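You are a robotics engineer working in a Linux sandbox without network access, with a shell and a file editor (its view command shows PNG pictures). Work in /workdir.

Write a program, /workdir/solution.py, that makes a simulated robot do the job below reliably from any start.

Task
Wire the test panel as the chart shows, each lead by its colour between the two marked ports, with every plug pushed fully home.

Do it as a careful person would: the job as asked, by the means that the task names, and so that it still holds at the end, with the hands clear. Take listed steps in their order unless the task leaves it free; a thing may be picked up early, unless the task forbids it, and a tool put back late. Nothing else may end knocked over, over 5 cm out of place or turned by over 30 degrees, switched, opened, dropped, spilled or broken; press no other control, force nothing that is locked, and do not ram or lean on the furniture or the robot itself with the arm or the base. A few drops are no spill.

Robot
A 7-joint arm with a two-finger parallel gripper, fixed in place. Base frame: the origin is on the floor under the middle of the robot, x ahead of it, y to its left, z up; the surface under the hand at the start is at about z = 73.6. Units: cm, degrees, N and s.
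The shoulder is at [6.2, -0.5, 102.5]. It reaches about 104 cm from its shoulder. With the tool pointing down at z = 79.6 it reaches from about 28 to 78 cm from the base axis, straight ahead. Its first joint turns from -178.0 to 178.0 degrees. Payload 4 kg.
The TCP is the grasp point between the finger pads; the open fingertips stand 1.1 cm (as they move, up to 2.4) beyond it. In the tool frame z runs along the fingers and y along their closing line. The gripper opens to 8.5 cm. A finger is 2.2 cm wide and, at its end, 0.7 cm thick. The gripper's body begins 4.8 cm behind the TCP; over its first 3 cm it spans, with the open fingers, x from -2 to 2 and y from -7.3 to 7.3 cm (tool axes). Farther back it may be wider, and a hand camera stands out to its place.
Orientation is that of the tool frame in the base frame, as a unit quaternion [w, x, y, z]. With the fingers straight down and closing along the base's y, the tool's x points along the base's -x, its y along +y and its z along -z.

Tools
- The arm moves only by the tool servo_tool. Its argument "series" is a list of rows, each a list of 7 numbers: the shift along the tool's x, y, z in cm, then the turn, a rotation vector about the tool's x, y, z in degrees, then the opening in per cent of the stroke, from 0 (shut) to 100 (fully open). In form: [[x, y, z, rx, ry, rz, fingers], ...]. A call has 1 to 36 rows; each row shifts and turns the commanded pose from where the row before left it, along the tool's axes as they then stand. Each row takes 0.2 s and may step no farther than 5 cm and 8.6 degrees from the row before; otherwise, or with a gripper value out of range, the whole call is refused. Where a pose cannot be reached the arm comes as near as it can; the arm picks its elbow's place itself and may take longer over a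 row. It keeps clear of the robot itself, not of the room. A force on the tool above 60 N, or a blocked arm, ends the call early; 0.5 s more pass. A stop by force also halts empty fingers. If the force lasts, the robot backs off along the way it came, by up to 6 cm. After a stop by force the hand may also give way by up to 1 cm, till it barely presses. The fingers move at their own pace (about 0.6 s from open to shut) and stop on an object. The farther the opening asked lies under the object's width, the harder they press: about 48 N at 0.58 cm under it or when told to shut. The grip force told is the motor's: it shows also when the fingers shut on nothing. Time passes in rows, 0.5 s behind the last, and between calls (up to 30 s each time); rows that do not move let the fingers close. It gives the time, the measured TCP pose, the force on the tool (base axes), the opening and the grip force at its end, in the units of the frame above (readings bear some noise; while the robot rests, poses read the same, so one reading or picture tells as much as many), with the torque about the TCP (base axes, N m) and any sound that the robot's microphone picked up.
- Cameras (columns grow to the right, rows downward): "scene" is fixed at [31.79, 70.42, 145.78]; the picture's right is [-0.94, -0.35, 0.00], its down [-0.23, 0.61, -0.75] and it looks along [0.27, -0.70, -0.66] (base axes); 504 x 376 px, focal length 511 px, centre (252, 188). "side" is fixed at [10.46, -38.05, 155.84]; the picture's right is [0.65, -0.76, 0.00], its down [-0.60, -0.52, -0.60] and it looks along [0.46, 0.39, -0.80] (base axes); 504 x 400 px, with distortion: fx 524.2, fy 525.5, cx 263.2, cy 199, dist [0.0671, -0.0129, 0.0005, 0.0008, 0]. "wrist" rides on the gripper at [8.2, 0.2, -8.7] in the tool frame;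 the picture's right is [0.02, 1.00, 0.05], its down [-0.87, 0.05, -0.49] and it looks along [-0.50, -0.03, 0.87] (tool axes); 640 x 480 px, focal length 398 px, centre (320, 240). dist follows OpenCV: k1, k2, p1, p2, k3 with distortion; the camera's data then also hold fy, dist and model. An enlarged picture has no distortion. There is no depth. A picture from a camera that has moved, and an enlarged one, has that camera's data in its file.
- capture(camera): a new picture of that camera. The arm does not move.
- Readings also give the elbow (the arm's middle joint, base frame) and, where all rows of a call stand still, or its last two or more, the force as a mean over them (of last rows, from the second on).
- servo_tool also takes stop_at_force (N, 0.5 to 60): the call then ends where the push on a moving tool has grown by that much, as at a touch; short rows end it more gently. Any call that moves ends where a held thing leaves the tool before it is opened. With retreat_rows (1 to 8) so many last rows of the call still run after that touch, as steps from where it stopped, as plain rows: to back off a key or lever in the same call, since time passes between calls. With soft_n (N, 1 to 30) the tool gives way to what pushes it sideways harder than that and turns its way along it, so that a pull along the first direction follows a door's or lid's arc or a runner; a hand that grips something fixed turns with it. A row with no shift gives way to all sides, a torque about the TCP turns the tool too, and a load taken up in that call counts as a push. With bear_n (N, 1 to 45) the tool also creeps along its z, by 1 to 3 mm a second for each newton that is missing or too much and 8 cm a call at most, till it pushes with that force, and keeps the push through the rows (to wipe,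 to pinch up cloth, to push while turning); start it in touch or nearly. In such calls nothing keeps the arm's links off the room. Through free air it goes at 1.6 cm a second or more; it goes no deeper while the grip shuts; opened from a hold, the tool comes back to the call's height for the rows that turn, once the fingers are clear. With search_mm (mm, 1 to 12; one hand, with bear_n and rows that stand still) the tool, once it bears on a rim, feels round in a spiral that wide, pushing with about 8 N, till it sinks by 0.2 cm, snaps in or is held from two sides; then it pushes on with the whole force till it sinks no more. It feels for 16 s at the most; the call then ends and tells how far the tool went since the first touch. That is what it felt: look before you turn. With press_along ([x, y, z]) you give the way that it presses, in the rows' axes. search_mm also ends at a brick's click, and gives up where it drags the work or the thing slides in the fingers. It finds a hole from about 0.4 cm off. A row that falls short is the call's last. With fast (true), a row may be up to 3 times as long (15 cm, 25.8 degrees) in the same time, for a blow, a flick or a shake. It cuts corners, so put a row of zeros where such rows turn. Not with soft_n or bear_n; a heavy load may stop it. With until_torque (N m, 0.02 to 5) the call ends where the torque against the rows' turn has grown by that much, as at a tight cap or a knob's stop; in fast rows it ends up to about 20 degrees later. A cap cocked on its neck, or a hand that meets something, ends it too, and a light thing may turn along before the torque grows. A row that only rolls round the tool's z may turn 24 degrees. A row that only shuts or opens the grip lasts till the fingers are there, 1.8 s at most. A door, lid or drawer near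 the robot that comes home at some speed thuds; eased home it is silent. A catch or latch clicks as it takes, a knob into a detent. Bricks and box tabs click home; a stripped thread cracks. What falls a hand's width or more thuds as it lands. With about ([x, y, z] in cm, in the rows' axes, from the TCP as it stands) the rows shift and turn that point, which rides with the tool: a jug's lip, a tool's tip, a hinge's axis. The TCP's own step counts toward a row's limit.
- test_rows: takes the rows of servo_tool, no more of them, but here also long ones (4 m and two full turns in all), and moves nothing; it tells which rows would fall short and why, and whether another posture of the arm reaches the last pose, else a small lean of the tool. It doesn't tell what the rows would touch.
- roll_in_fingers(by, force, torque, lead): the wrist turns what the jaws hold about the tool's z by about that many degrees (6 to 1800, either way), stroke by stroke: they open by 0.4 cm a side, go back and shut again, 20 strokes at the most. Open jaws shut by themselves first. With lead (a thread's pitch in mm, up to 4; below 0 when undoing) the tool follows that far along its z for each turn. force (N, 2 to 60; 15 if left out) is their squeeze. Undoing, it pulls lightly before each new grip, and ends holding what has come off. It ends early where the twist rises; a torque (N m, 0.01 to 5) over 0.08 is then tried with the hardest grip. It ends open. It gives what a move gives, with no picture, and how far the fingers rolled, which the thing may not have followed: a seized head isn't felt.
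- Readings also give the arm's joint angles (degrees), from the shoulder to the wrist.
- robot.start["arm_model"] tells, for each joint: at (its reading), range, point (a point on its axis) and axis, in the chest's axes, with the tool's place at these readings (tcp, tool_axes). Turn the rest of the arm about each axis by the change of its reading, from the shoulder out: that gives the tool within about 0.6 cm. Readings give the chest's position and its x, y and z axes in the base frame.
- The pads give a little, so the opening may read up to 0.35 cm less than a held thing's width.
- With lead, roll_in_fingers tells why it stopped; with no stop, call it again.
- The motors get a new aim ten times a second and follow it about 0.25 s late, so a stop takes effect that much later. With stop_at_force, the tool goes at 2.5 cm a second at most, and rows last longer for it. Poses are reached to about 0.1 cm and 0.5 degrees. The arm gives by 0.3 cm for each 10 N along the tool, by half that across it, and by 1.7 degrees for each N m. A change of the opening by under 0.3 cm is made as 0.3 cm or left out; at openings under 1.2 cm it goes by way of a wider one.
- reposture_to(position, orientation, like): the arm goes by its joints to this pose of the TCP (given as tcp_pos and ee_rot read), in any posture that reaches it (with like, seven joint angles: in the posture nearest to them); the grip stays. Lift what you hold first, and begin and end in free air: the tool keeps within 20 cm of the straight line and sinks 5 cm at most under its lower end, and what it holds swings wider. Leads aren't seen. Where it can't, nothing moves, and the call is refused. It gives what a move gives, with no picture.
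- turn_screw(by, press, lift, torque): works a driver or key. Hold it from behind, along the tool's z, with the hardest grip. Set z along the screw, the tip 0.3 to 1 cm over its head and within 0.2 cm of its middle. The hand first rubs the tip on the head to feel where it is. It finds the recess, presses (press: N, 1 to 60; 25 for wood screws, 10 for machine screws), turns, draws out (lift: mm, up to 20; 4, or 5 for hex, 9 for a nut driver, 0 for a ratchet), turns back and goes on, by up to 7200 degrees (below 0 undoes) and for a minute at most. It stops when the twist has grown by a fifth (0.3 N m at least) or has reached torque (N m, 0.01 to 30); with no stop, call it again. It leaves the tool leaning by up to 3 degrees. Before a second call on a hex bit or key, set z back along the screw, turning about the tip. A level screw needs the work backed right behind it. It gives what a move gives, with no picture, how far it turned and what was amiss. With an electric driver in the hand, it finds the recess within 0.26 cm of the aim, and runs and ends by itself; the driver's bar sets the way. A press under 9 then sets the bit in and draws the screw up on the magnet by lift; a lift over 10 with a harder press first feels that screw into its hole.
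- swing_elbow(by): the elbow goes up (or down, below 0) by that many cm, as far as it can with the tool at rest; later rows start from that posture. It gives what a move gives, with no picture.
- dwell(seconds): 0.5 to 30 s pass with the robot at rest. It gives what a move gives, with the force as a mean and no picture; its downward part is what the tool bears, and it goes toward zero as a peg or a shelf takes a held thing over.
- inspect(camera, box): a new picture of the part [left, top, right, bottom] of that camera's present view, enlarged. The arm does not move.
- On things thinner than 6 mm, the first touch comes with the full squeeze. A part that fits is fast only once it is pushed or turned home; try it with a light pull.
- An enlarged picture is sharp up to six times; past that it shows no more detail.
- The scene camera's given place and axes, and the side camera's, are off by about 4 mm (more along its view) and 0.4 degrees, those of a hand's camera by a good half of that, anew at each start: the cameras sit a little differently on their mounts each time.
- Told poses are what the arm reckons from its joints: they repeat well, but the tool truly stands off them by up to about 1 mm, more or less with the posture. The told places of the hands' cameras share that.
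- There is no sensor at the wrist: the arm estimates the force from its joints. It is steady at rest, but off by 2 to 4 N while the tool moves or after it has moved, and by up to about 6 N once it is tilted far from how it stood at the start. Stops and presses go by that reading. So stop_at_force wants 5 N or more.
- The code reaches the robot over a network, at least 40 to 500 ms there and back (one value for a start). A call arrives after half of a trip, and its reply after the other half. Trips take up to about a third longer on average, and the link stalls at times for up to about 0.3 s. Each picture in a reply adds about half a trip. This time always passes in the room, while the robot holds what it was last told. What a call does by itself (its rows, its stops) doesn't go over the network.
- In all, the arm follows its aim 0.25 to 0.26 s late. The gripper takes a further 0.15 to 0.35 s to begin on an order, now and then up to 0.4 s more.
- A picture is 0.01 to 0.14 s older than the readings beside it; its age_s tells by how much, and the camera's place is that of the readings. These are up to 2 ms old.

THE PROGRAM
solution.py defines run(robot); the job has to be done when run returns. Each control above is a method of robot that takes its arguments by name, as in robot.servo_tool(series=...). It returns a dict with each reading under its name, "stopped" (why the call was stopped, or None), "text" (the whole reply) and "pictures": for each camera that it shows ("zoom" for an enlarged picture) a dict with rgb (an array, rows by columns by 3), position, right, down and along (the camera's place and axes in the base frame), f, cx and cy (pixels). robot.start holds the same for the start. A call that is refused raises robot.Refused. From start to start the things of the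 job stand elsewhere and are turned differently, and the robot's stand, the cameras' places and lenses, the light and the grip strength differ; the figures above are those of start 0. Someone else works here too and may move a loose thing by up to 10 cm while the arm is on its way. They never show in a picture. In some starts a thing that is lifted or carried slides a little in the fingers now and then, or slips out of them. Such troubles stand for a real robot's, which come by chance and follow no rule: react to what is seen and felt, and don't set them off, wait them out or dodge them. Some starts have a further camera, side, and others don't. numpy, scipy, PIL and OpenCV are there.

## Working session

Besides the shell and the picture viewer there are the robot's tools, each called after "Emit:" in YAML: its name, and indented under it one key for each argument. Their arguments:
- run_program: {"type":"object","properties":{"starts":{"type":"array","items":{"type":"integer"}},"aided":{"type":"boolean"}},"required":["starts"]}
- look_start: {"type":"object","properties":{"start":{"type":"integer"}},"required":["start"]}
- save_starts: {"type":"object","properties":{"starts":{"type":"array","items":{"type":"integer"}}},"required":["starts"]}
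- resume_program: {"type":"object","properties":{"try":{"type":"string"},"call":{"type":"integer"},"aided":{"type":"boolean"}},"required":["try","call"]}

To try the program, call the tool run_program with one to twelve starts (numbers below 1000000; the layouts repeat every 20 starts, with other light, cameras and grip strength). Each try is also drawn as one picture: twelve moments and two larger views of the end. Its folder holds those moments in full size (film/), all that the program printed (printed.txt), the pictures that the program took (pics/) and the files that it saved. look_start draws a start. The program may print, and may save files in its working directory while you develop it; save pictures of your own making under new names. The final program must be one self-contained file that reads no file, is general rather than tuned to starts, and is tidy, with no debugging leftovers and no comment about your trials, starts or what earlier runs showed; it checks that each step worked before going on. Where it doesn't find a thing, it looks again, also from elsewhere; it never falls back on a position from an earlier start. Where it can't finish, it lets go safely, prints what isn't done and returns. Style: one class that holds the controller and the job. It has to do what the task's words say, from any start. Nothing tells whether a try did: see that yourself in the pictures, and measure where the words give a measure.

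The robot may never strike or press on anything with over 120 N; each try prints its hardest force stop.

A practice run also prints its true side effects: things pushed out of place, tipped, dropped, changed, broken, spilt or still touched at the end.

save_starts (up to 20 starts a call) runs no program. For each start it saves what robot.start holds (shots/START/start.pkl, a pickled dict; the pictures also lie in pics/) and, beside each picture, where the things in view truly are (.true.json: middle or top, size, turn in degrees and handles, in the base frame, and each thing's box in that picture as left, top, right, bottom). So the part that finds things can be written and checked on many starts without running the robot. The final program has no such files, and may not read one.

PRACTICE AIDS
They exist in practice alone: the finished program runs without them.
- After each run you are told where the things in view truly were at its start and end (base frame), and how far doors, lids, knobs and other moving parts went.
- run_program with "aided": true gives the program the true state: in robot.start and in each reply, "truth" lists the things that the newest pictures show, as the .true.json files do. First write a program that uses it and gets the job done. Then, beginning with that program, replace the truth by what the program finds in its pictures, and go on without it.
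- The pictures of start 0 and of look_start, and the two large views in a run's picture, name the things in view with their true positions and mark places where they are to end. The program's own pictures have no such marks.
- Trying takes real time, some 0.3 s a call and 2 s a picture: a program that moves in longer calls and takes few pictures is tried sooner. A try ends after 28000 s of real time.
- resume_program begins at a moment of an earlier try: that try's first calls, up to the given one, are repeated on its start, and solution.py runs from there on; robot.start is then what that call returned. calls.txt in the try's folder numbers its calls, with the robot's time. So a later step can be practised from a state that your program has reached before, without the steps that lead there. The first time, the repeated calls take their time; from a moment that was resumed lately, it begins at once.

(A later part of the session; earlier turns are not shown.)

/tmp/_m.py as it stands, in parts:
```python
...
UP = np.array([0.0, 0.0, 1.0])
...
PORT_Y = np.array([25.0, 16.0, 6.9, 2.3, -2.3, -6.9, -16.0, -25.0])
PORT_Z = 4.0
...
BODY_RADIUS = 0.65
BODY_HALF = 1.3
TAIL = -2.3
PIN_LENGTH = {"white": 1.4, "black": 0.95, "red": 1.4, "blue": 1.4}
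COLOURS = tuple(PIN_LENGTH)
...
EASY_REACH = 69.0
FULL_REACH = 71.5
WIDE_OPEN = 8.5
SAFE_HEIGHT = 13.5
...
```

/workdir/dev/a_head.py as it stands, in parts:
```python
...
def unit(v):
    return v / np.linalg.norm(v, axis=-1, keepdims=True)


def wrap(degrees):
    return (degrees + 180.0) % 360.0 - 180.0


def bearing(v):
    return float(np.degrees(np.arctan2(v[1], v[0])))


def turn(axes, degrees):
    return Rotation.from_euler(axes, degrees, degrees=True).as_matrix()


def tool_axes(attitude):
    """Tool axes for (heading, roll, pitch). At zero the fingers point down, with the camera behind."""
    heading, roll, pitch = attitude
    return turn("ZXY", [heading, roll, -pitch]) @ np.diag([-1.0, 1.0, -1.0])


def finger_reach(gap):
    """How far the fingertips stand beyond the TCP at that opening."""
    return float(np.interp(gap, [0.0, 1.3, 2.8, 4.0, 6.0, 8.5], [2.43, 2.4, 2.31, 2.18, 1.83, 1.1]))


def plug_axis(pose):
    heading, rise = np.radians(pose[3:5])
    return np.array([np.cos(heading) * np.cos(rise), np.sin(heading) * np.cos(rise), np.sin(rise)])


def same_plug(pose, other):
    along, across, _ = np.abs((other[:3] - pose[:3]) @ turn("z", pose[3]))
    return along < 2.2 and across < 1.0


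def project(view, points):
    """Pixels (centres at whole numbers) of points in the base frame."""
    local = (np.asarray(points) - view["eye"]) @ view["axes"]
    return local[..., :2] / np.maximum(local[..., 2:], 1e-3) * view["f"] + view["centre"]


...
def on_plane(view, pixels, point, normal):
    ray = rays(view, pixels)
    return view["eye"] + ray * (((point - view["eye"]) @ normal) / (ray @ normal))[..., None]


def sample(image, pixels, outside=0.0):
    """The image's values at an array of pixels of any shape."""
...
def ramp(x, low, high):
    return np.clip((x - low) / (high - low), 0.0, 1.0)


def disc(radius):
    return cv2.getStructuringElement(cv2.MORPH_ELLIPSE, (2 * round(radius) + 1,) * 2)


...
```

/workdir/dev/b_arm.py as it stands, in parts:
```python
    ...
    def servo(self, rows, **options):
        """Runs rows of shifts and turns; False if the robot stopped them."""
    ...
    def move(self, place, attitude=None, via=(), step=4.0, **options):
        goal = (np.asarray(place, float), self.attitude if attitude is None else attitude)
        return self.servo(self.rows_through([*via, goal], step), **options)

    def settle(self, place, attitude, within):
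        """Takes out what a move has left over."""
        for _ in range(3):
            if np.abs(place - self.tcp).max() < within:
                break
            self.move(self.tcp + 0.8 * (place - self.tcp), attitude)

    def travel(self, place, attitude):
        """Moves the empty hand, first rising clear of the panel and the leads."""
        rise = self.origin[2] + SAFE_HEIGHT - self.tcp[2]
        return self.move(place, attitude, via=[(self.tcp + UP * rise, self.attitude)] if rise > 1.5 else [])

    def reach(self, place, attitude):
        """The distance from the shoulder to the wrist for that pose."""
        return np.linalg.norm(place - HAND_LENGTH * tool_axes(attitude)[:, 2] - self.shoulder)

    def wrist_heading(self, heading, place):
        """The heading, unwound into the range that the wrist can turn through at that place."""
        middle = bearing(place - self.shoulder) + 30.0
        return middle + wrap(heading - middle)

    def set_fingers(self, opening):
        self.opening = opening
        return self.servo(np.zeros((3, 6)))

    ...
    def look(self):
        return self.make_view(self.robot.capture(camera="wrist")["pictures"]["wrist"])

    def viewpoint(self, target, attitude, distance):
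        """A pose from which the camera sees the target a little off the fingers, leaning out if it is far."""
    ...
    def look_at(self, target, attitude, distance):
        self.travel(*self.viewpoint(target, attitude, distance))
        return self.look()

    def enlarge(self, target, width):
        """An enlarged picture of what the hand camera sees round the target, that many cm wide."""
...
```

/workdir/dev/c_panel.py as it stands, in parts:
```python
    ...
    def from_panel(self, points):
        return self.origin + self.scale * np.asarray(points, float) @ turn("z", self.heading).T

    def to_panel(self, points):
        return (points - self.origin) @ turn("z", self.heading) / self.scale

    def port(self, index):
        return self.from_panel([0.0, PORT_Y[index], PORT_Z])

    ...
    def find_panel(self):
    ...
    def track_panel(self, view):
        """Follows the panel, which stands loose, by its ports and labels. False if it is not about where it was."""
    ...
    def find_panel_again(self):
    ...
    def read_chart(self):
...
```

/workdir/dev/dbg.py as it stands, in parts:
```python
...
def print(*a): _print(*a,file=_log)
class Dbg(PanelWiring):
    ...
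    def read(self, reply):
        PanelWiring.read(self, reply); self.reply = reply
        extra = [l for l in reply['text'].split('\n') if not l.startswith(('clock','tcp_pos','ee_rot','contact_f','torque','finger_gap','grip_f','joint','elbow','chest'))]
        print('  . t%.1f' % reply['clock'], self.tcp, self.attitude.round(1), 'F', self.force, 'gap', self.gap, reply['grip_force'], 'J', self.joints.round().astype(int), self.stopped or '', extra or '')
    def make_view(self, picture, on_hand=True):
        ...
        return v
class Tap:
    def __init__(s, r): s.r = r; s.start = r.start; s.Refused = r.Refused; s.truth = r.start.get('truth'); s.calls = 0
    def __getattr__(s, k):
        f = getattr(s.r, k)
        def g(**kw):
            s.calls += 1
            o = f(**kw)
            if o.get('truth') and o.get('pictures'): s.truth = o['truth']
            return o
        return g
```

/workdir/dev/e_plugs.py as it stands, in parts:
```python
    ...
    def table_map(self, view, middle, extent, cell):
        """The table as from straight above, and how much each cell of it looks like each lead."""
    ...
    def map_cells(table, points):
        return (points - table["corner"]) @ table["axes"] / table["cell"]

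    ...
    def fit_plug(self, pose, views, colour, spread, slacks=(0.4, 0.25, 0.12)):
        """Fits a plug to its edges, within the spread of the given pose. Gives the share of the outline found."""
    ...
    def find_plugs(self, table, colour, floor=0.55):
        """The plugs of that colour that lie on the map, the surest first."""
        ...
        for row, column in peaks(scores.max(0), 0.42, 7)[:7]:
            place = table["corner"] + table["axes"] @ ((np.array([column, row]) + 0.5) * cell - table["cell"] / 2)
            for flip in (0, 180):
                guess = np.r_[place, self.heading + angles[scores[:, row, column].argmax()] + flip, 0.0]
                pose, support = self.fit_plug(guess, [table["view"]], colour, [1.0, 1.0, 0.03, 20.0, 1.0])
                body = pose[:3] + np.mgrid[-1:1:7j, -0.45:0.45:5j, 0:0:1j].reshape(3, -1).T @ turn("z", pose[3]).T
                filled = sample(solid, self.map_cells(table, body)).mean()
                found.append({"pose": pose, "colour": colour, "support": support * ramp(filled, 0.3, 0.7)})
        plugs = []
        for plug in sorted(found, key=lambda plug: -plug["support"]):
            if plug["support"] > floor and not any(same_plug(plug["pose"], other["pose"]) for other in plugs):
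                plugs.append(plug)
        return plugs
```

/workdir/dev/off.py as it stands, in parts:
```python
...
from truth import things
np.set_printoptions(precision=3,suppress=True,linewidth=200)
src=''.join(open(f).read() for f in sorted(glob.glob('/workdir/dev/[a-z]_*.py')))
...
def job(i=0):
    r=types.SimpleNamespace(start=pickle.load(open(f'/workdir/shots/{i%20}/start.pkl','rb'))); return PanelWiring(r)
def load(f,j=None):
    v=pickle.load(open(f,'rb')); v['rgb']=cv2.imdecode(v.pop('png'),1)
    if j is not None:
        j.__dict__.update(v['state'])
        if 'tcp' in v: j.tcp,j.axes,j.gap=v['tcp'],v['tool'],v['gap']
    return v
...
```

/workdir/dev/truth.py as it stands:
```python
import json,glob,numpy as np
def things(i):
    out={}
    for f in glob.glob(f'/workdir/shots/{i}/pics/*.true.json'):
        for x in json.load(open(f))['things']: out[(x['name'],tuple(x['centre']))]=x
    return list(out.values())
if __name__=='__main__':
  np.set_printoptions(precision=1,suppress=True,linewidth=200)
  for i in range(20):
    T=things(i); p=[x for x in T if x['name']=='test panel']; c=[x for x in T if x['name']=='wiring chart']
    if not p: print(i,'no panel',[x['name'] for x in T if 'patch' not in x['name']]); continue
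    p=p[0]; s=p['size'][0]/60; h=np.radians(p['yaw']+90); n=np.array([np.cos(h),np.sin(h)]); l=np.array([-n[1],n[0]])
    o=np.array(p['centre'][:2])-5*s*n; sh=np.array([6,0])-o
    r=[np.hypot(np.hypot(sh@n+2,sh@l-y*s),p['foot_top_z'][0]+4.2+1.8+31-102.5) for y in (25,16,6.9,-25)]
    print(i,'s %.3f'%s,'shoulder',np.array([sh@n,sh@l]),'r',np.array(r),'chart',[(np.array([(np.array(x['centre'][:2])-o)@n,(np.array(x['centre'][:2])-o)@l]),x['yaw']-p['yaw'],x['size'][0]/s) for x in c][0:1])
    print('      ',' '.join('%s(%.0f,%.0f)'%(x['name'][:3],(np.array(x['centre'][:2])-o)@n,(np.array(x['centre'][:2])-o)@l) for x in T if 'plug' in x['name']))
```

```bash
cd /workdir; cat >> dev/e_plugs.py <<'EOF'

    def trace_cord(self, table, plug, length):
        """Follows the cord away from a plug, under other cords too: points and their headings towards the plug."""
        own = table[plug["colour"]]
        middle = cv2.GaussianBlur(own, (0, 0), 0.15 / table["cell"])
        covered = np.max([table[colour] for colour in COLOURS], axis=0)
        step, bends = 0.5, np.arange(-18.0, 19.0, 3.0)
        tail = plug["pose"][:3] + plug_axis(plug["pose"]) * TAIL * self.scale
        paths, scores = np.r_[tail, plug["pose"][3]][None, None], np.zeros(1)
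        for _ in range(int(length / step)):
            headings = paths[:, -1, 3:] + bends
            ahead = np.dstack([np.cos(np.radians(headings)), np.sin(np.radians(headings)), 0 * headings])
            points = paths[:, -1:, :3] - step * ahead
            cells = self.map_cells(table, points)
            totals = scores[:, None] + np.maximum(sample(middle, cells), 0.4 * sample(covered, cells))
            totals -= (bends / 40.0) ** 2
            best = np.unravel_index(np.argsort(-totals, axis=None)[:60], totals.shape)
            paths = np.concatenate([paths[best[0]], np.c_[points[best], headings[best]][:, None]], axis=1)
            scores = totals[best]
        cells = self.map_cells(table, paths[0, :, :3])
        lost = np.cumsum(sample(covered, cells) < 0.3) > 2
        return paths[0][~lost & (sample(own, cells) > 0.5)]

    def clutter(self, table, plug=None, cord=()):
        """What lies on the map besides that plug and that piece of its cord."""
        black = cv2.morphologyEx(table["black"], cv2.MORPH_OPEN, disc(0.13 / table["cell"]))
        things = ramp(np.max([table["red"], table["blue"], table["white"], black], axis=0), 0.5, 0.9)
        things = np.maximum(things, 0.3 * (1.0 - table["seen"]))
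        if plug:
            tip = BODY_HALF + PIN_LENGTH[plug["colour"]]
            profile = ((tip + 0.2, 0.5), (1.5, 0.5), (1.5, 0.85), (-1.5, 0.85), (-1.5, 0.65), (TAIL - 0.4, 0.45))
            rim = [(t, side * radius, 0.0) for side in (1, -1) for t, radius in profile[::side]]
            rim = plug["pose"][:3] + self.scale * np.array(rim) @ turn("ZY", plug["pose"][3:5] * [1, -1]).T
            rim = on_plane(table["view"], project(table["view"], rim), table["corner"], UP)
            cv2.fillPoly(things, [np.int32(np.round(self.map_cells(table, rim)))], 0.0)
        if len(cord):
            cv2.polylines(things, [np.int32(np.round(self.map_cells(table, cord[:, :3])))], False, 0.0,
                          int(0.85 / table["cell"]))
        return things

    def scan_table(self, colours, near_y):
        """Looks over the table, from one place after another, until the loose plugs of these colours are seen."""
        spots = sorted((-26.0, -10.0, 6.0, 22.0), key=lambda y: abs(y - near_y))
        spots = [(-17.0, y, 0.0) for y in spots] + [(-9.0, y, 10.0) for y in spots]
        spots += [(-34.0, y, 0.0) for y in (-12.0, 14.0, -36.0)] + [(-14.0, y, 0.0) for y in (-42.0, 38.0)]
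        missing = {colour: len(self.open_ports(colour)) for colour in colours}
        plugs = []
        for count, (x, y, pitch) in enumerate(spots):
            target = self.from_panel([x, y, 0.0])
            view = self.look_at(target, (self.heading, 0.0, pitch - 13.0), 38.0)
            table = self.table_map(view, self.from_panel([x - 4.0, y, 0.0]), (24.0, 35.0), 0.1)
            plugs += [dict(plug, table=table) for colour in colours for plug in self.find_plugs(table, colour)]
            plugs = self.distinct([plug for plug in plugs if not self.in_a_port(plug, plug["table"]["view"])])
            sure = [plug["colour"] for plug in plugs if plug["support"] > 0.75]
            if all(sure.count(colour) >= missing[colour] for colour in colours) or (sure and count >= 2):
                break
        print('scan', [(p['colour'], self.to_panel(p['pose'][:3])[:2].round(1), round(p['pose'][3]), round(p['support'], 2)) for p in plugs])  # DBG
        return [plug for colour in colours
                for plug in [plug for plug in plugs if plug["colour"] == colour][:missing[colour]]]

    @staticmethod
    def distinct(plugs):
        kept = []
        for plug in sorted(plugs, key=lambda plug: -plug["support"]):
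            if not any(other["colour"] == plug["colour"] and same_plug(other["pose"], plug["pose"]) for other in kept):
                kept.append(plug)
        return kept

    def in_a_port(self, plug, view):
        """Whether a plug taken to lie on the table is one that sits in a port."""
        x, y, _ = self.to_panel(on_plane(view, project(view, plug["pose"][:3]), self.port(0), UP))
        return any(np.hypot(x + BODY_HALF, y - PORT_Y[index]) < 1.5 for index in self.plugged)

    def examine(self, plug):
        """Measures a plug from close by, from the side and from above. None if it is not there."""
        place, colour = plug["pose"][:3], plug["colour"]
        heading = self.wrist_heading(plug["pose"][3], place)
        above, attitude = self.viewpoint(place, (heading, 0.0, -12.0), 23.0)
        sideways = turn("z", heading)[:, 1] * 10.0
        self.travel(min(above + sideways, above - sideways, key=lambda aside: self.reach(aside, attitude)), attitude)
        views = [self.look()]
        self.move(above, attitude)
        views.append(self.look())
        table = self.table_map(views[1], place, (18.0, 18.0), 0.06)
        found = [other for other in self.find_plugs(table, colour, 0.35)
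                 if np.linalg.norm(other["pose"][:3] - place) < 3.0 and not self.in_a_port(other, views[1])]
        for other in sorted(found, key=lambda other: np.linalg.norm(other["pose"][:3] - place) - 3 * other["support"]):
            sight = views[1]["eye"] - other["pose"][:3]
            fits = [self.fit_plug(other["pose"] + np.r_[sight * lift / sight[2], 0.0, 0.0], views, colour,
                                  [0.5, 0.5, 0.4, 8.0, 10.0], (0.35, 0.2, 0.1, 0.1)) for lift in (0.0, 0.6, 1.3, 2.2)]
            pose, support = max(fits, key=lambda fit: fit[1])
            print('examine', colour, pose, support, 'height', pose[2] - self.origin[2] - BODY_RADIUS * self.scale, self.true_error(pose, colour))  # DBG
            if support > 0.55:
                return {"pose": pose, "colour": colour, "support": support, "table": table}
        return None
EOF
python3 - <<'EOF'
s=open('/workdir/dev/e_plugs.py').read()
a=s.index("        plugs = []\n        for plug in sorted(found");b=s.index("    def trace_cord")
s=s[:a]+'        return self.distinct([plug for plug in found if plug["support"] > floor])\n\n'+s[b:]
open('/workdir/dev/e_plugs.py','w').write(s)
s=open('/workdir/dev/dbg.py').read()
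s=s.replace("class Tap:",'''    def true_error(self, pose, colour):
        L=[x for x in (self.robot.truth or []) if x['name']==colour+' patch plug']
        if not L: return None
        c=pose[:3]+plug_axis(pose)*(PIN_LENGTH[colour]-1)/2*self.scale
        x=min(L,key=lambda x:np.linalg.norm(c-x['centre']))
        return 'TRUE', np.r_[(c-x['centre'])@turn('z',pose[3]),(pose[3]-x['yaw'])%180-90,pose[4],x['tilt']-90].round(2)
class Tap:''').replace("self.stopped or '', extra or '')","(self.stopped or '')[:60], [e[:150] for e in extra if not e.startswith(('mean force','stopped in'))] or '')").replace("linewidth=200)","linewidth=200, legacy='1.25')")
open('/workdir/dev/dbg.py','w').write(s)
open('/workdir/dev/off.py','a').write("PanelWiring.true_error=lambda *a:None\nnp.set_printoptions(legacy='1.25')\n")
EOF
cat > dev/f_grip.py <<'EOF'

    # ------------------------------------------------------------------ taking a plug

    def hand_fits(self, place, attitude, opening):
        """Whether the arm reaches that pose with the gripper and its camera clear of the panel."""
        tip, half = finger_reach(opening), opening / 2
        section = np.array([(1.1, half + 0.7, tip), (1.1, half + 1.4, 1.0), (1.9, half + 3.2, -2.4), (2.0, 6.6, -6.2)])
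        edge = np.concatenate([np.linspace(low, high, 6) for low, high in zip(section, section[1:])])
        camera = self.camera_place + list(itertools.product((-2.5, 2.5), (-2.5, 2.5), (2.0,)))
        hull = np.concatenate([edge * [end, side, 1] for end in (-1, 1) for side in (-1, 1)] + [camera])
        x, y, z = self.to_panel(place + hull @ tool_axes(attitude).T).T
        top = np.where((np.abs(y) < 10.5) | (x > 3.5), 9.0, 7.4)
        touches = (x > np.where(z < 2.0, -0.6, -0.35)) & (x < 12.5) & (np.abs(y) < 30.5) & (z < top)
        return not touches.any() and self.reach(place, attitude) < FULL_REACH

    def plan_grips(self, table, things, point, heading, rise, radius, cost):
        """Ways to set the fingers down either side of a round thing, each with a cost for what is in their way."""
        axes = turn("z", heading)
        across = np.arange(0.0, 2.2, 0.06)
        grid = np.stack(np.meshgrid(np.arange(-1.2, 1.21, 0.06), radius + across, [0.0]), -1)[:, :, 0]
        plays, costs = [], []
        for side in (1, -1):
            area = sample(things, self.map_cells(table, point + grid * [1, side, 1] @ axes.T), 0.3).sum(1) * 0.06 ** 2
            options = {play: bias + 2.0 * area[np.abs(across - play - 0.35) < 0.45].sum()
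                       + area[across < play - 0.1].sum() for play, bias in ((0.5, 0.0), (0.25, 0.08), (1.0, 0.05))}
            plays.append(min(options, key=options.get))
            costs.append(min(options.values()))
        attitude = np.array([self.wrist_heading(heading, point), 0.0, np.clip(rise, -20.0, 20.0)])
        lowest = self.origin[2] + 0.08 + 1.1 * abs(np.sin(np.radians(attitude[2])))
        depth = np.clip(point[2] - lowest, 0.1, 0.8)
        place = point + axes[:, 1] * (plays[0] - plays[1]) / 2 - tool_axes(attitude)[:, 2] * (2.4 - depth)
        opening = 2 * radius + sum(plays)
        cost += sum(costs) + 0.7 * sum(np.linalg.norm(point - failed) < 0.7 for failed in self.failed_grips)
        grip = {"place": place, "attitude": attitude, "opening": opening, "cost": cost, "point": point,
                "width": 2 * radius}
        return [grip] if self.hand_fits(place, attitude, opening) else []

    def plug_grips(self, plug, spots, flip=0.0):
        """Grips on a plug, at spots given as (distance along it, radius there, cost)."""
        pose, things = plug["pose"], self.clutter(plug["table"], plug)
        return [grip for along, radius, cost in spots for grip in self.plan_grips(
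            plug["table"], things, pose[:3] + along * self.scale * plug_axis(pose), pose[3] + flip,
            pose[4] * np.cos(np.radians(flip)), radius * self.scale, cost)]

    def working_grip(self, plug):
        """The best grip from which the plug can be pushed home, if there is one."""
        spots = ((-0.5, BODY_RADIUS, 0.0), (-0.2, BODY_RADIUS, 0.12), (-0.8, BODY_RADIUS, 0.05), (-1.15, BODY_RADIUS, 0.2))
        return min(self.plug_grips(plug, spots), key=lambda grip: grip["cost"], default=None)

    def shifting_grip(self, plug):
        """The best grip of any kind, on the body, the pin or the cord, to lay the plug somewhere else."""
        spots = [(along, BODY_RADIUS, 0.0) for along in (-1.6, -0.8, 0.0, 0.8, 1.6)]
        spots.append((BODY_HALF + 1.35 / self.scale, 0.25, 0.4))
        grips = self.plug_grips(plug, spots) + self.plug_grips(plug, spots, 180.0)
        table = plug["table"]
        cord = self.trace_cord(table, plug, 18.0)
        for index in range(2, len(cord) - 2):
            things = self.clutter(table, plug, cord[max(index - 4, 0):index + 5])
            point = on_plane(table["view"], project(table["view"], cord[index, :3] * [1, 1, 0] + UP * table["corner"][2]),
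                             self.origin + 0.2 * UP, UP)
            for flip in (0.0, 180.0):
                grips += self.plan_grips(table, things, point, cord[index, 3] + flip, 0.0, 0.3, 0.2 + 0.015 * index)
        return min(grips, key=lambda grip: grip["cost"] + abs(grip["attitude"][0] - self.attitude[0]) / 2000,
                   default=None)

    def close_on(self, grip):
        """Sets the fingers down and shuts them. False, with the hand raised again, if they hold something else."""
        place, attitude = grip["place"], grip["attitude"]
        self.opening = grip["opening"]
        high = place + UP * 9.0
        if self.move(place + UP * 5.5, attitude, via=[(high, attitude)], step=2.5):
            if self.move(place + UP * 1.7, attitude, stop_at_force=9.0):
                self.settle(place + UP * 1.7, attitude, 0.12)
                self.move(place, attitude, step=0.3, stop_at_force=7.0)
        short = self.tcp[2] - place[2]
        print('grip', {k: v for k, v in grip.items()}, 'short', short)  # DBG
        if short < 0.42:
            if self.stopped:
                self.move(self.tcp + 0.08 * UP)
            self.set_fingers(0.0)
            if self.gap > 0.12 and abs(self.gap - grip["width"]) < (0.2 if grip["width"] > 1.0 else 0.45):
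                return True
        self.failed_grips.append(grip["point"])
        self.let_go(grip["opening"])
        return False

    def let_go(self, opening=2.5):
        """Opens the fingers a little and draws them back along themselves."""
        self.set_fingers(max(opening, self.gap + 0.4))
        back = -self.axes[:, 2]
        self.move(self.tcp + back * 3.0, step=1.0)
        inward = unit((self.shoulder - self.tcp) * [1, 1, 0])
        rise = max(self.origin[2] + SAFE_HEIGHT - self.tcp[2], 1.0)
        self.move(self.tcp + UP * rise + inward * 2.0, step=2.5)
        self.opening = WIDE_OPEN

    def free_spot(self, table, place, colour):
        """A bare piece of table near that place, which does not stretch a lead that is plugged at its other end."""
        bare = (self.clutter(table) < 0.5).astype(np.uint8)
        room = cv2.distanceTransform(bare, cv2.DIST_L2, 3) * table["cell"] * (0.5 + 0.5 * table["seen"])
        shifts = np.array([turn("z", angle)[:, 0] * length for angle in range(0, 360, 15) for length in range(5, 14)])
        spots = place + shifts
        x = self.to_panel(spots)[:, 0]
        costs = 0.12 * np.linalg.norm(shifts, axis=1) - np.minimum(sample(room, self.map_cells(table, spots)), 4.5)
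        costs += np.maximum(x + 13.0, 0.0) + np.maximum(-32.0 - x, 0.0)
        costs += np.maximum(np.linalg.norm((spots - self.shoulder)[:, :2], axis=1) - 64.0, 0.0)
        for index in self.plugged:
            if self.wiring[index] == colour:
                anchor = self.from_panel([-5.0, PORT_Y[index], 0.0])
                allowed = max(np.linalg.norm(place - anchor) - 1.0, 17.0)
                costs += 3.0 * np.maximum(np.linalg.norm(spots - anchor, axis=1) - allowed, 0.0)
        return spots[costs.argmin()]

    def shift_plug(self, plug, grip):
        """Lays a plug that is hard to get at on a bare piece of table."""
        shift = self.free_spot(plug["table"], plug["pose"][:3], plug["colour"]) - plug["pose"][:3]
        print('shift', shift)  # DBG
        if self.close_on(grip):
            start = self.tcp
            self.move(start + shift + UP * 4.5, via=[(start + UP * 4.5, self.attitude)], step=1.5)
            self.move(start + shift + UP * 0.3, stop_at_force=7.0)
            self.let_go()
EOF
cat > dev/g_plugin.py <<'EOF'

    # ------------------------------------------------------------------ plugging in

    def holding(self):
        return abs(self.gap - 2 * BODY_RADIUS * self.scale) < 0.25

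    def home_pose(self, index, held):
        """The hand's pose with the held plug fully home. The hand rolls about the plug to reach a far port.

        held is the plug's middle along the tool's x and z, and the rise of its pin against the tool.
        """
        body = self.from_panel([-BODY_HALF, PORT_Y[index], PORT_Z])
        side = np.sign(wrap(bearing(body - self.shoulder) - self.heading))
        for roll in range(0, 38, 2):
            attitude = np.array([self.heading, side * roll, -held[2]])
            place = body - tool_axes(attitude) @ [held[0], 0.0, held[1]]
            if self.reach(place, attitude) < EASY_REACH + roll / 20:
                break
        return place, attitude

    def held_pose(self, held):
        axis = self.axes @ [-np.cos(np.radians(held[2])), 0.0, -np.sin(np.radians(held[2]))]
        return np.r_[self.tcp + self.axes @ [held[0], 0.0, held[1]], bearing(axis), np.degrees(np.arcsin(axis[2]))]

    def check_held(self, held, colour):
        view = self.enlarge(self.tcp + self.axes @ [held[0] - 0.5, 0.0, held[1]], 7.5)
        print('held', colour, view['n'], held, self.true_error(self.held_pose(held), colour))  # DBG
        return held

    def carry(self, index, held):
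        """Lifts the plug over the other leads and brings it before its port, facing the panel."""
        home, attitude = self.home_pose(index, held)
        back = -turn("z", self.heading)[:, 0]
        level = self.origin[2] + 11.5
        goal = (home + 8.0 * back) * [1, 1, 0] + UP * level
        clear = back * max(self.to_panel(self.tcp)[0] + 11.0, 0.0)
        lifted = self.tcp * [1, 1, 0] + UP * level + clear
        via = [(self.tcp + UP * 2.5, self.attitude), (lifted + 2.0 * unit(goal - lifted), self.attitude)]
        if len(self.open_ports(self.wiring[index])) == 2:
            via.append((goal + 9.0 * back, attitude))  # so the loose end trails well away from the panel
        return self.move(goal, attitude + [0.0, 0.0, 22.0], via=via, step=1.8) and self.holding()

    def push_home(self, index, held):
        colour = self.wiring[index]
        home, attitude = self.home_pose(index, held)
        inward = turn("z", self.heading)[:, 0]
        pin = PIN_LENGTH[colour] * self.scale
        self.snapped = False
        for offset in (0.0, 0.2, -0.2):
            start = home - inward * (pin + 0.4) + offset * tool_axes(attitude)[:, 2]
            self.move(start, attitude, step=0.5)
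            self.settle(start, attitude, 0.08)
            self.move(self.tcp + inward * (pin + 0.4), step=0.15, stop_at_force=7.0)
            print('  rel', (self.tcp - home) @ turn('z', self.heading), pin)  # DBG
            if not self.holding():
                return False
            if (home - self.tcp) @ inward < pin - 0.3:
                break
        else:
            return False
        for _ in range(14):
            was_snapped = self.snapped
            self.servo([[*(0.2 * inward @ self.axes), 0, 0, 0], np.zeros(6), np.zeros(6)])
            print('  push', colour, index, (self.tcp - home) @ turn('z', self.heading), round(-self.force @ inward, 1), self.snapped)  # DBG
            if was_snapped or (self.tcp - home) @ inward > 0.6 or -self.force @ inward > 42 or not self.holding():
                break
        self.move(self.tcp - inward * np.clip(-self.force @ inward / 25.0, 0.0, 1.0), step=0.3)
        return True

    def put_down(self):
        """Lays whatever the fingers hold on the table before the panel."""
        if self.gap > 0.12:
            x, y, _ = self.to_panel(self.tcp)
            place = self.from_panel([min(x, -10.0), y, 0.0])
            place -= unit((place - self.shoulder) * [1, 1, 0]) * max(self.reach(place, (0, 0, 0)) - 66.0, 0.0)
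            self.move(place + UP * 8.0, (self.attitude[0], 0.0, 0.0), step=1.5,
                      via=[(self.tcp - turn("z", self.heading)[:, 0] * 3.0, self.attitude)])
            self.move(place + UP * 2.7, stop_at_force=7.0)
        self.let_go()

    def gap_at_port(self, index):
        """How far the plug in that port stands out from fully home, in cm; None if there is no plug."""
        view = self.look_at(self.port(index), (self.heading, 0.0, 12.0), 22.0)
        self.track_panel(view)
        fits = [self.fit_plug(np.r_[self.from_panel([-BODY_HALF - out, PORT_Y[index], PORT_Z]), self.heading, 0.0],
                              [view], self.wiring[index], [0.5, 0.5, 0.01, 4.0, 0.5]) for out in (0.0, 0.5, 1.0)]
        pose, support = max(fits, key=lambda fit: fit[1])
        gap = -(self.to_panel(pose[:3])[0] + BODY_HALF) * self.scale
        print('gap', index, self.wiring[index], round(gap, 3), round(support, 2), self.snapped, self.true_error(pose, self.wiring[index]))  # DBG
        return gap if support > 0.35 else None

    def plug_in(self, plug, grip):
        colour = plug["colour"]
        ports = self.open_ports(colour)
        index = min(ports, key=lambda port: abs(PORT_Y[port]))
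        if not self.close_on(grip):
            return
        x, _, z = (plug["pose"][:3] - self.tcp) @ self.axes
        held = np.array([x, z, plug["pose"][4] - self.attitude[2]])
        if not self.carry(index, held):
            print('LOST')  # DBG
            return self.put_down()
        if not self.track_panel(self.look()):
            self.put_down()
            self.find_panel_again()
            return
        home, attitude = self.home_pose(index, held)
        inward = turn("z", self.heading)[:, 0]
        self.move(home - 8.0 * inward + UP * 1.5, attitude, step=1.5)
        held = self.check_held(held, colour)
        self.move(home - inward * (PIN_LENGTH[colour] * self.scale + 1.0), attitude, step=1.2)
        held = self.check_held(held, colour)
        if not self.holding() or not self.push_home(index, held):
            print('MISSED')  # DBG
            return self.put_down()
        self.let_go()
        self.plugged.add(index)
        if self.gap_at_port(index) is None and not self.snapped:
            self.plugged.discard(index)

    # ------------------------------------------------------------------ the job

    def open_ports(self, colour):
        return [index for index, wanted in enumerate(self.wiring) if wanted == colour and index not in self.plugged]

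    def next_plug(self):
        begun = [colour for colour in COLOURS if len(self.open_ports(colour)) == 1]
        colours = begun or [colour for colour in COLOURS if self.open_ports(colour)]
        plugs = self.scan_table(colours, -10.0)

        def effort(plug):
            grip = self.working_grip(plug)
            table = plug["table"]
            pieces, _ = ndimage.label(table[plug["colour"]] + (1 - table["seen"]) > 0.5)
            ends = {int(sample(ndimage.maximum_filter(pieces, 7).astype(np.float32), np.round(self.map_cells(table, other["pose"][:3]))))
                    for other in plugs if other["colour"] == plug["colour"]}
            cost = min(grip["cost"], 1.5) if grip else 1.5
            return cost + 0.25 * COLOURS.index(plug["colour"]) + 1.0 * len(ends) + 3.0 * max(0.85 - plug["support"], 0)

        print('efforts', [round(effort(p), 2) for p in plugs])  # DBG
        return min(plugs, key=effort, default=None)

    def run(self):
        if not self.find_panel() or not self.read_chart():
            print("Not done")
            return
        for _ in range(24):
            if len(self.plugged) == 8:
                break
            print('=== round', _, sorted(self.plugged), 'call', self.robot.calls)  # DBG
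            plug = self.next_plug()
            if not plug:
                break
            plug = self.examine(plug)
            if not plug:
                continue
            grip = self.working_grip(plug)
            if not grip or grip["cost"] > 0.6:
                other = self.shifting_grip(plug)
                if other and (not grip or other["cost"] + 0.4 < grip["cost"]):
                    self.shift_plug(plug, other)
                    continue
            if grip:
                self.plug_in(plug, grip)
        print('END', sorted(self.plugged), 'rounds', _)  # DBG
        self.look_at(self.from_panel([-8, 0, 0]), (self.heading, 0, 10), 42)
EOF
cat > dev/full.py <<'EOF'
def run(robot):
    t=_tm.time()
    Dbg(Tap(robot)).run()
    print('real',_tm.time()-t)
EOF
cat > /tmp/t.py <<'EOF'
from off import *
j=job(17); v=load('runs/005_start17/v013.pkl',j); j.wiring=['black', 'white', 'white', 'black', 'blue', 'red', 'red', 'blue']
j.look_at=lambda *a:v
t=time.time(); p=j.next_plug(); print(time.time()-t)
for p in j.scan_table(['red','blue'],0):
    t=time.time(); print(j.working_grip(p)); print('   ',j.shifting_grip(p), j.free_spot(p['table'],p['pose'][:3],'red'),len(j.trace_cord(p['table'],p,60)),time.time()-t)
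EOF
./py /tmp/t.py; ./mk full
```

```text
scan [('black', array([-15.8, -11.3]), 92, 1.0), ('black', array([-11.7, -10.7]), 92, 1.0), ('red', array([-24.5,  -7.5]), 173, 1.0), ('red', array([-23.4,  -5.9]), 159, 1.0), ('blue', array([-28.5, -16.1]), 108, 0.95), ('white', array([-11.8, -29.8]), 56, 0.94), ('white', array([-15. , -27.5]), 58, 0.94), ('blue', array([-28.4, -19.2]), 138, 0.93)]
efforts [2.35, 1.7, 2.25, 2.25, 3.0, 3.0, 2.02, 3.2]
1.3816611766815186
scan [('red', array([-24.5,  -7.5]), 173, 1.0), ('red', array([-23.4,  -5.9]), 159, 1.0), ('blue', array([-28.5, -16.1]), 108, 0.95), ('blue', array([-28.4, -19.2]), 138, 0.93)]
{'place': array([45.919, 16.98 , 75.717]), 'attitude': array([173.282,   0.   ,  -0.092]), 'opening': 2.0009187653295015, 'cost': 2.3765137, 'point': array([45.936, 17.104, 73.86 ]), 'width': 1.2509187653295015}
    {'place': array([44.213, 17.307, 75.717]), 'attitude': array([-6.718,  0.   ,  0.092]), 'opening': 2.2509187653295015, 'cost': 0.0, 'point': array([44.216, 17.307, 73.857]), 'width': 1.2509187653295015} [47.298 11.331 73.86 ] 65 0.11054086685180664
{'place': array([47.978, 17.943, 75.718]), 'attitude': array([158.734,   0.   ,   0.154]), 'opening': 2.7509187653295015, 'cost': 3.346073, 'point': array([48.064, 18.178, 73.856]), 'width': 1.2509187653295015}
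    {'place': array([55.635, 15.115, 75.715]), 'attitude': array([-18.266,   0.   ,   0.   ]), 'opening': 1.6, 'cost': 0.41, 'point': array([55.635, 15.115, 73.435]), 'width': 0.6} [49.533 22.909 73.859] 65 0.11327886581420898
{'place': array([41.034,  9.172, 75.723]), 'attitude': array([108.128,   0.   ,  -0.426]), 'opening': 2.2509187653295015, 'cost': 0.24895352, 'point': array([41.038,  9.159, 73.862]), 'width': 1.2509187653295015}
    {'place': array([40.495, 10.818, 75.723]), 'attitude': array([-71.872,   0.   ,   0.426]), 'opening': 2.2509187653295015, 'cost': 0.017079333, 'point': array([40.499, 10.805, 73.849]), 'width': 1.2509187653295015} [46.978  9.342 73.86 ] 27 0.08623385429382324
{'place': array([41.718,  5.873, 75.721]), 'attitude': array([137.539,   0.   ,  -0.322]), 'opening': 2.7509187653295015, 'cost': 1.459043, 'point': array([41.557,  5.681, 73.867]), 'width': 1.2509187653295015}
    {'place': array([43.663,  3.386, 75.715]), 'attitude': array([-60.461,   0.   ,   0.   ]), 'opening': 1.6, 'cost': 0.26, 'point': array([43.663,  3.386, 73.435]), 'width': 0.6} [37.741  1.232 73.861] 23 0.07947993278503418
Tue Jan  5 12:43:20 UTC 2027
```

```bash
cd /workdir && ls dev && wc -l dev/*.py && cat dev/a_head.py dev/b_arm.py
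```

```text
a_head.py
b_arm.py
base.py
c_panel.py
col.py
dbg.py
e1.py
e2.py
e_plugs.py
f_grip.py
full.py
g_plugin.py
mont.py
off.py
t1.py
t2.py
t3.py
tri.py
truth.py
vs.py
  141 dev/a_head.py
  119 dev/b_arm.py
   37 dev/base.py
  239 dev/c_panel.py
   19 dev/col.py
   36 dev/dbg.py
   14 dev/e1.py
   35 dev/e2.py
  226 dev/e_plugs.py
  122 dev/f_grip.py
    4 dev/full.py
  166 dev/g_plugin.py
   12 dev/mont.py
   35 dev/off.py
   10 dev/t1.py
   38 dev/t2.py
   43 dev/t3.py
   22 dev/tri.py
   16 dev/truth.py
    9 dev/vs.py
 1343 total
"""Wires the test panel: reads the chart, then plugs each lead into its two ports."""
import itertools

import cv2
import numpy as np
from scipy import ndimage
from scipy.optimize import least_squares
from scipy.spatial.transform import Rotation

UP = np.array([0.0, 0.0, 1.0])
TABLE_Z = 73.8  # only for the first looks; the survey of the panel measures it

# The panel at scale 1, in cm. Its frame: x into the front face, y to the left, z up from the table.
PORT_Y = np.array([25.0, 16.0, 6.9, 2.3, -2.3, -6.9, -16.0, -25.0])
PORT_Z = 4.0
BOXES = {"teal": (-10.0, 10.0, 8.5), "green": (-20.0, -12.0, 7.0), "orange": (-29.0, -21.0, 7.0)}
LABEL_Z = 6.05
FACE_CELL = 0.04
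BOX_HUES = {"teal": (-0.86, 0.51), "green": (-0.36, -0.93), "orange": (0.55, -0.83)}

# A plug at scale 1, along its axis from the middle of its body towards the pin.
BODY_RADIUS = 0.65
BODY_HALF = 1.3
TAIL = -2.3
PIN_LENGTH = {"white": 1.4, "black": 0.95, "red": 1.4, "blue": 1.4}
COLOURS = tuple(PIN_LENGTH)
CONTRAST = {"white": (0.33, 0.34, 0.33), "black": (-0.33, -0.34, -0.33),
            "red": (0.7, -0.5, -0.2), "blue": (-0.6, -0.1, 0.7)}

# The arm, in cm.
HAND_LENGTH = 31.0
EASY_REACH = 69.0
FULL_REACH = 71.5
WIDE_OPEN = 8.5
SAFE_HEIGHT = 13.5


def unit(v):
    return v / np.linalg.norm(v, axis=-1, keepdims=True)


def wrap(degrees):
    return (degrees + 180.0) % 360.0 - 180.0


def bearing(v):
    return float(np.degrees(np.arctan2(v[1], v[0])))


def turn(axes, degrees):
    return Rotation.from_euler(axes, degrees, degrees=True).as_matrix()


def tool_axes(attitude):
    """Tool axes for (heading, roll, pitch). At zero the fingers point down, with the camera behind."""
    heading, roll, pitch = attitude
    return turn("ZXY", [heading, roll, -pitch]) @ np.diag([-1.0, 1.0, -1.0])


def finger_reach(gap):
    """How far the fingertips stand beyond the TCP at that opening."""
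    return float(np.interp(gap, [0.0, 1.3, 2.8, 4.0, 6.0, 8.5], [2.43, 2.4, 2.31, 2.18, 1.83, 1.1]))


def plug_axis(pose):
    heading, rise = np.radians(pose[3:5])
    return np.array([np.cos(heading) * np.cos(rise), np.sin(heading) * np.cos(rise), np.sin(rise)])


def same_plug(pose, other):
    along, across, _ = np.abs((other[:3] - pose[:3]) @ turn("z", pose[3]))
    return along < 2.2 and across < 1.0


def project(view, points):
    """Pixels (centres at whole numbers) of points in the base frame."""
    local = (np.asarray(points) - view["eye"]) @ view["axes"]
    return local[..., :2] / np.maximum(local[..., 2:], 1e-3) * view["f"] + view["centre"]


def rays(view, pixels):
    flat = (np.asarray(pixels, float) - view["centre"]) / view["f"]
    return unit(np.concatenate([flat, np.ones_like(flat[..., :1])], -1) @ view["axes"].T)


def on_plane(view, pixels, point, normal):
    ray = rays(view, pixels)
    return view["eye"] + ray * (((point - view["eye"]) @ normal) / (ray @ normal))[..., None]


def sample(image, pixels, outside=0.0):
    """The image's values at an array of pixels of any shape."""
    flat = np.asarray(pixels, np.float32).reshape(-1, 2)
    count = len(flat)
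    flat = np.pad(flat, ((0, -count % 1024), (0, 0))).reshape(-1, 1024, 2)
    values = cv2.remap(image, flat, None, cv2.INTER_LINEAR, borderValue=(outside,) * 4)
    return values.reshape((-1,) + image.shape[2:])[:count].reshape(np.shape(pixels)[:-1] + image.shape[2:])


def ramp(x, low, high):
    return np.clip((x - low) / (high - low), 0.0, 1.0)


def disc(radius):
    return cv2.getStructuringElement(cv2.MORPH_ELLIPSE, (2 * round(radius) + 1,) * 2)


def log_colour(rgb, blur):
    """Logarithms of the colours, relative to the picture's prevailing colour."""
    logs = np.log(cv2.GaussianBlur(rgb.astype(np.float32), (0, 0), blur) + 8.0)
    return logs - np.median(logs[::4, ::4].reshape(-1, 3), axis=0)


def peaks(score, floor, spacing):
    """Indices of the local maxima above the floor, best first."""
    found = np.argwhere((score >= ndimage.maximum_filter(score, spacing)) & (score > floor))
    return found[np.argsort(-score[tuple(found.T)])]


class PanelWiring:
    """The arm's controller and the wiring job."""

    def __init__(self, robot):
        self.robot = robot
        self.attitude = np.zeros(3)
        self.snapped = False
        self.read(robot.start)
        self.opening = WIDE_OPEN
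        self.mount_error = np.zeros(6)
        self.origin = np.array([0.0, 0.0, TABLE_Z])
        self.heading = bearing(self.tcp)
        self.scale = 1.02
        self.lens = self.make_view(robot.start["pictures"]["wrist"])
        self.camera_place = (self.lens["eye"] - self.tcp) @ self.axes
        self.camera_axes = self.axes.T @ self.lens["axes"]
        self.shoulder = np.add(robot.start["chest position"], robot.start["arm_model"]["point"][0]) * [1, 1, 0]
        self.shoulder[2] = robot.start["chest position"][2]
        self.labels = {}
        self.wiring = []
        self.plugged = set()
        self.failed_grips = []

    # ------------------------------------------------------------------ the arm

    def read(self, reply):
        self.tcp = np.array(reply["tcp_pos"], float)
        self.axes = Rotation.from_quat(np.roll(reply["ee_rot"], -1)).as_matrix()
        self.force = np.array(reply["contact_force"], float)
        self.gap = reply["finger_gap"]
        self.joints = np.array(reply["joint angles"], float)
        self.stopped = reply["stopped"]
        self.snapped |= "snap" in str(reply.get("heard"))
        angles = Rotation.from_matrix(self.axes @ np.diag([-1.0, 1.0, -1.0])).as_euler("ZXY", degrees=True)
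        self.attitude = self.attitude + wrap(angles * [1, 1, -1] - self.attitude)

    def servo(self, rows, **options):
        """Runs rows of shifts and turns; False if the robot stopped them."""
        series = [[*map(float, row), float(np.clip(self.opening / 0.085, 0, 100))] for row in rows]
        for first in range(0, len(series), 36):
            self.read(self.robot.servo_tool(series=series[first:first + 36], **options))
            if self.stopped:
                return False
        return True

    def rows_through(self, waypoints, step):
        rows, place, attitude = [], self.tcp, self.attitude
        for goal, goal_attitude in waypoints:
            shift, change = goal - place, np.asarray(goal_attitude, float) - attitude
            count = int(max(np.linalg.norm(shift) / step, np.abs(change).sum() / 8.0)) + 1
            for index in range(count):
                before, after = (tool_axes(attitude + change * (index + k) / count) for k in (0, 1))
                spin = Rotation.from_matrix(before.T @ after).as_rotvec(degrees=True)
                rows.append([*(shift / count @ before), *spin])
            place, attitude = goal, attitude + change
        return rows

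    def move(self, place, attitude=None, via=(), step=4.0, **options):
        goal = (np.asarray(place, float), self.attitude if attitude is None else attitude)
        return self.servo(self.rows_through([*via, goal], step), **options)

    def settle(self, place, attitude, within):
        """Takes out what a move has left over."""
        for _ in range(3):
            if np.abs(place - self.tcp).max() < within:
                break
            self.move(self.tcp + 0.8 * (place - self.tcp), attitude)

    def travel(self, place, attitude):
        """Moves the empty hand, first rising clear of the panel and the leads."""
        rise = self.origin[2] + SAFE_HEIGHT - self.tcp[2]
        return self.move(place, attitude, via=[(self.tcp + UP * rise, self.attitude)] if rise > 1.5 else [])

    def reach(self, place, attitude):
        """The distance from the shoulder to the wrist for that pose."""
        return np.linalg.norm(place - HAND_LENGTH * tool_axes(attitude)[:, 2] - self.shoulder)

    def wrist_heading(self, heading, place):
        """The heading, unwound into the range that the wrist can turn through at that place."""
        middle = bearing(place - self.shoulder) + 30.0
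        return middle + wrap(heading - middle)

    def set_fingers(self, opening):
        self.opening = opening
        return self.servo(np.zeros((3, 6)))

    def take_posture(self):
        """Flips the wrist, so that its last joint can turn a plug half a turn either way."""
        azimuth = bearing(self.tcp)
        place = turn("z", azimuth) @ [48.0, 0.0, 0.0] + UP * (self.origin[2] + 30.0)
        self.attitude = np.array([azimuth, 0.0, 0.0])
        quaternion = np.roll(Rotation.from_matrix(tool_axes(self.attitude)).as_quat(), 1)
        like = [azimuth - 30.0, 25.0, -45.0, 88.0, -160.0, -78.0, -25.0]
        self.read(self.robot.reposture_to(position=place.tolist(), orientation=quaternion.tolist(), like=like))

    # ------------------------------------------------------------------ the cameras

    def make_view(self, picture, on_hand=True):
        view = {"rgb": np.asarray(picture["rgb"]), "f": picture["f"],
                "centre": np.array([picture["cx"], picture["cy"]]) - 0.5,
                "eye": np.array(picture["position"], float),
                "axes": np.column_stack([picture[key] for key in ("right", "down", "along")])}
        if on_hand:
            view.update(told=(view["eye"], view["axes"]), tcp=self.tcp, tool=self.axes, gap=self.gap)
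            view = self.corrected(view, self.mount_error)
        return view

    @staticmethod
    def corrected(view, error):
        """The view with the hand camera shifted and turned on its bracket."""
        eye, axes = view["told"]
        twist = Rotation.from_rotvec(view["tool"] @ error[3:], degrees=True).as_matrix()
        return dict(view, eye=eye + view["tool"] @ error[:3], axes=twist @ axes)

    def look(self):
        return self.make_view(self.robot.capture(camera="wrist")["pictures"]["wrist"])

    def viewpoint(self, target, attitude, distance):
        """A pose from which the camera sees the target a little off the fingers, leaning out if it is far."""
        aim = self.camera_place + distance * self.camera_axes @ unit(np.array([0.0, -0.1, 1.0]))
        outward = np.radians(bearing(target - self.shoulder) - attitude[0])
        for lean in range(0, 50, 2):
            leant = np.add(attitude, [0.0, lean * np.sin(outward), lean * np.cos(outward)])
            place = target - tool_axes(leant) @ aim
            place[2] = max(place[2], self.origin[2] + SAFE_HEIGHT + 4.0 * abs(np.sin(np.radians(leant[1]))))
            if self.reach(place, leant) < EASY_REACH:
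                break
        return place, leant

    def look_at(self, target, attitude, distance):
        self.travel(*self.viewpoint(target, attitude, distance))
        return self.look()

    def enlarge(self, target, width):
        """An enlarged picture of what the hand camera sees round the target, that many cm wide."""
        view = dict(self.lens, eye=self.tcp + self.axes @ self.camera_place, axes=self.axes @ self.camera_axes)
        size = np.array(view["rgb"].shape[1::-1])
        half = 0.5 * size * np.clip(width * view["f"] / np.linalg.norm(target - view["eye"]) / size[0], 0.2, 1.0)
        middle = np.clip(project(view, target), half, size - half)
        box = [int(round(edge)) for edge in (*(middle - half), *(middle + half))]
        return self.make_view(self.robot.inspect(camera="wrist", box=box)["pictures"]["zoom"])
```

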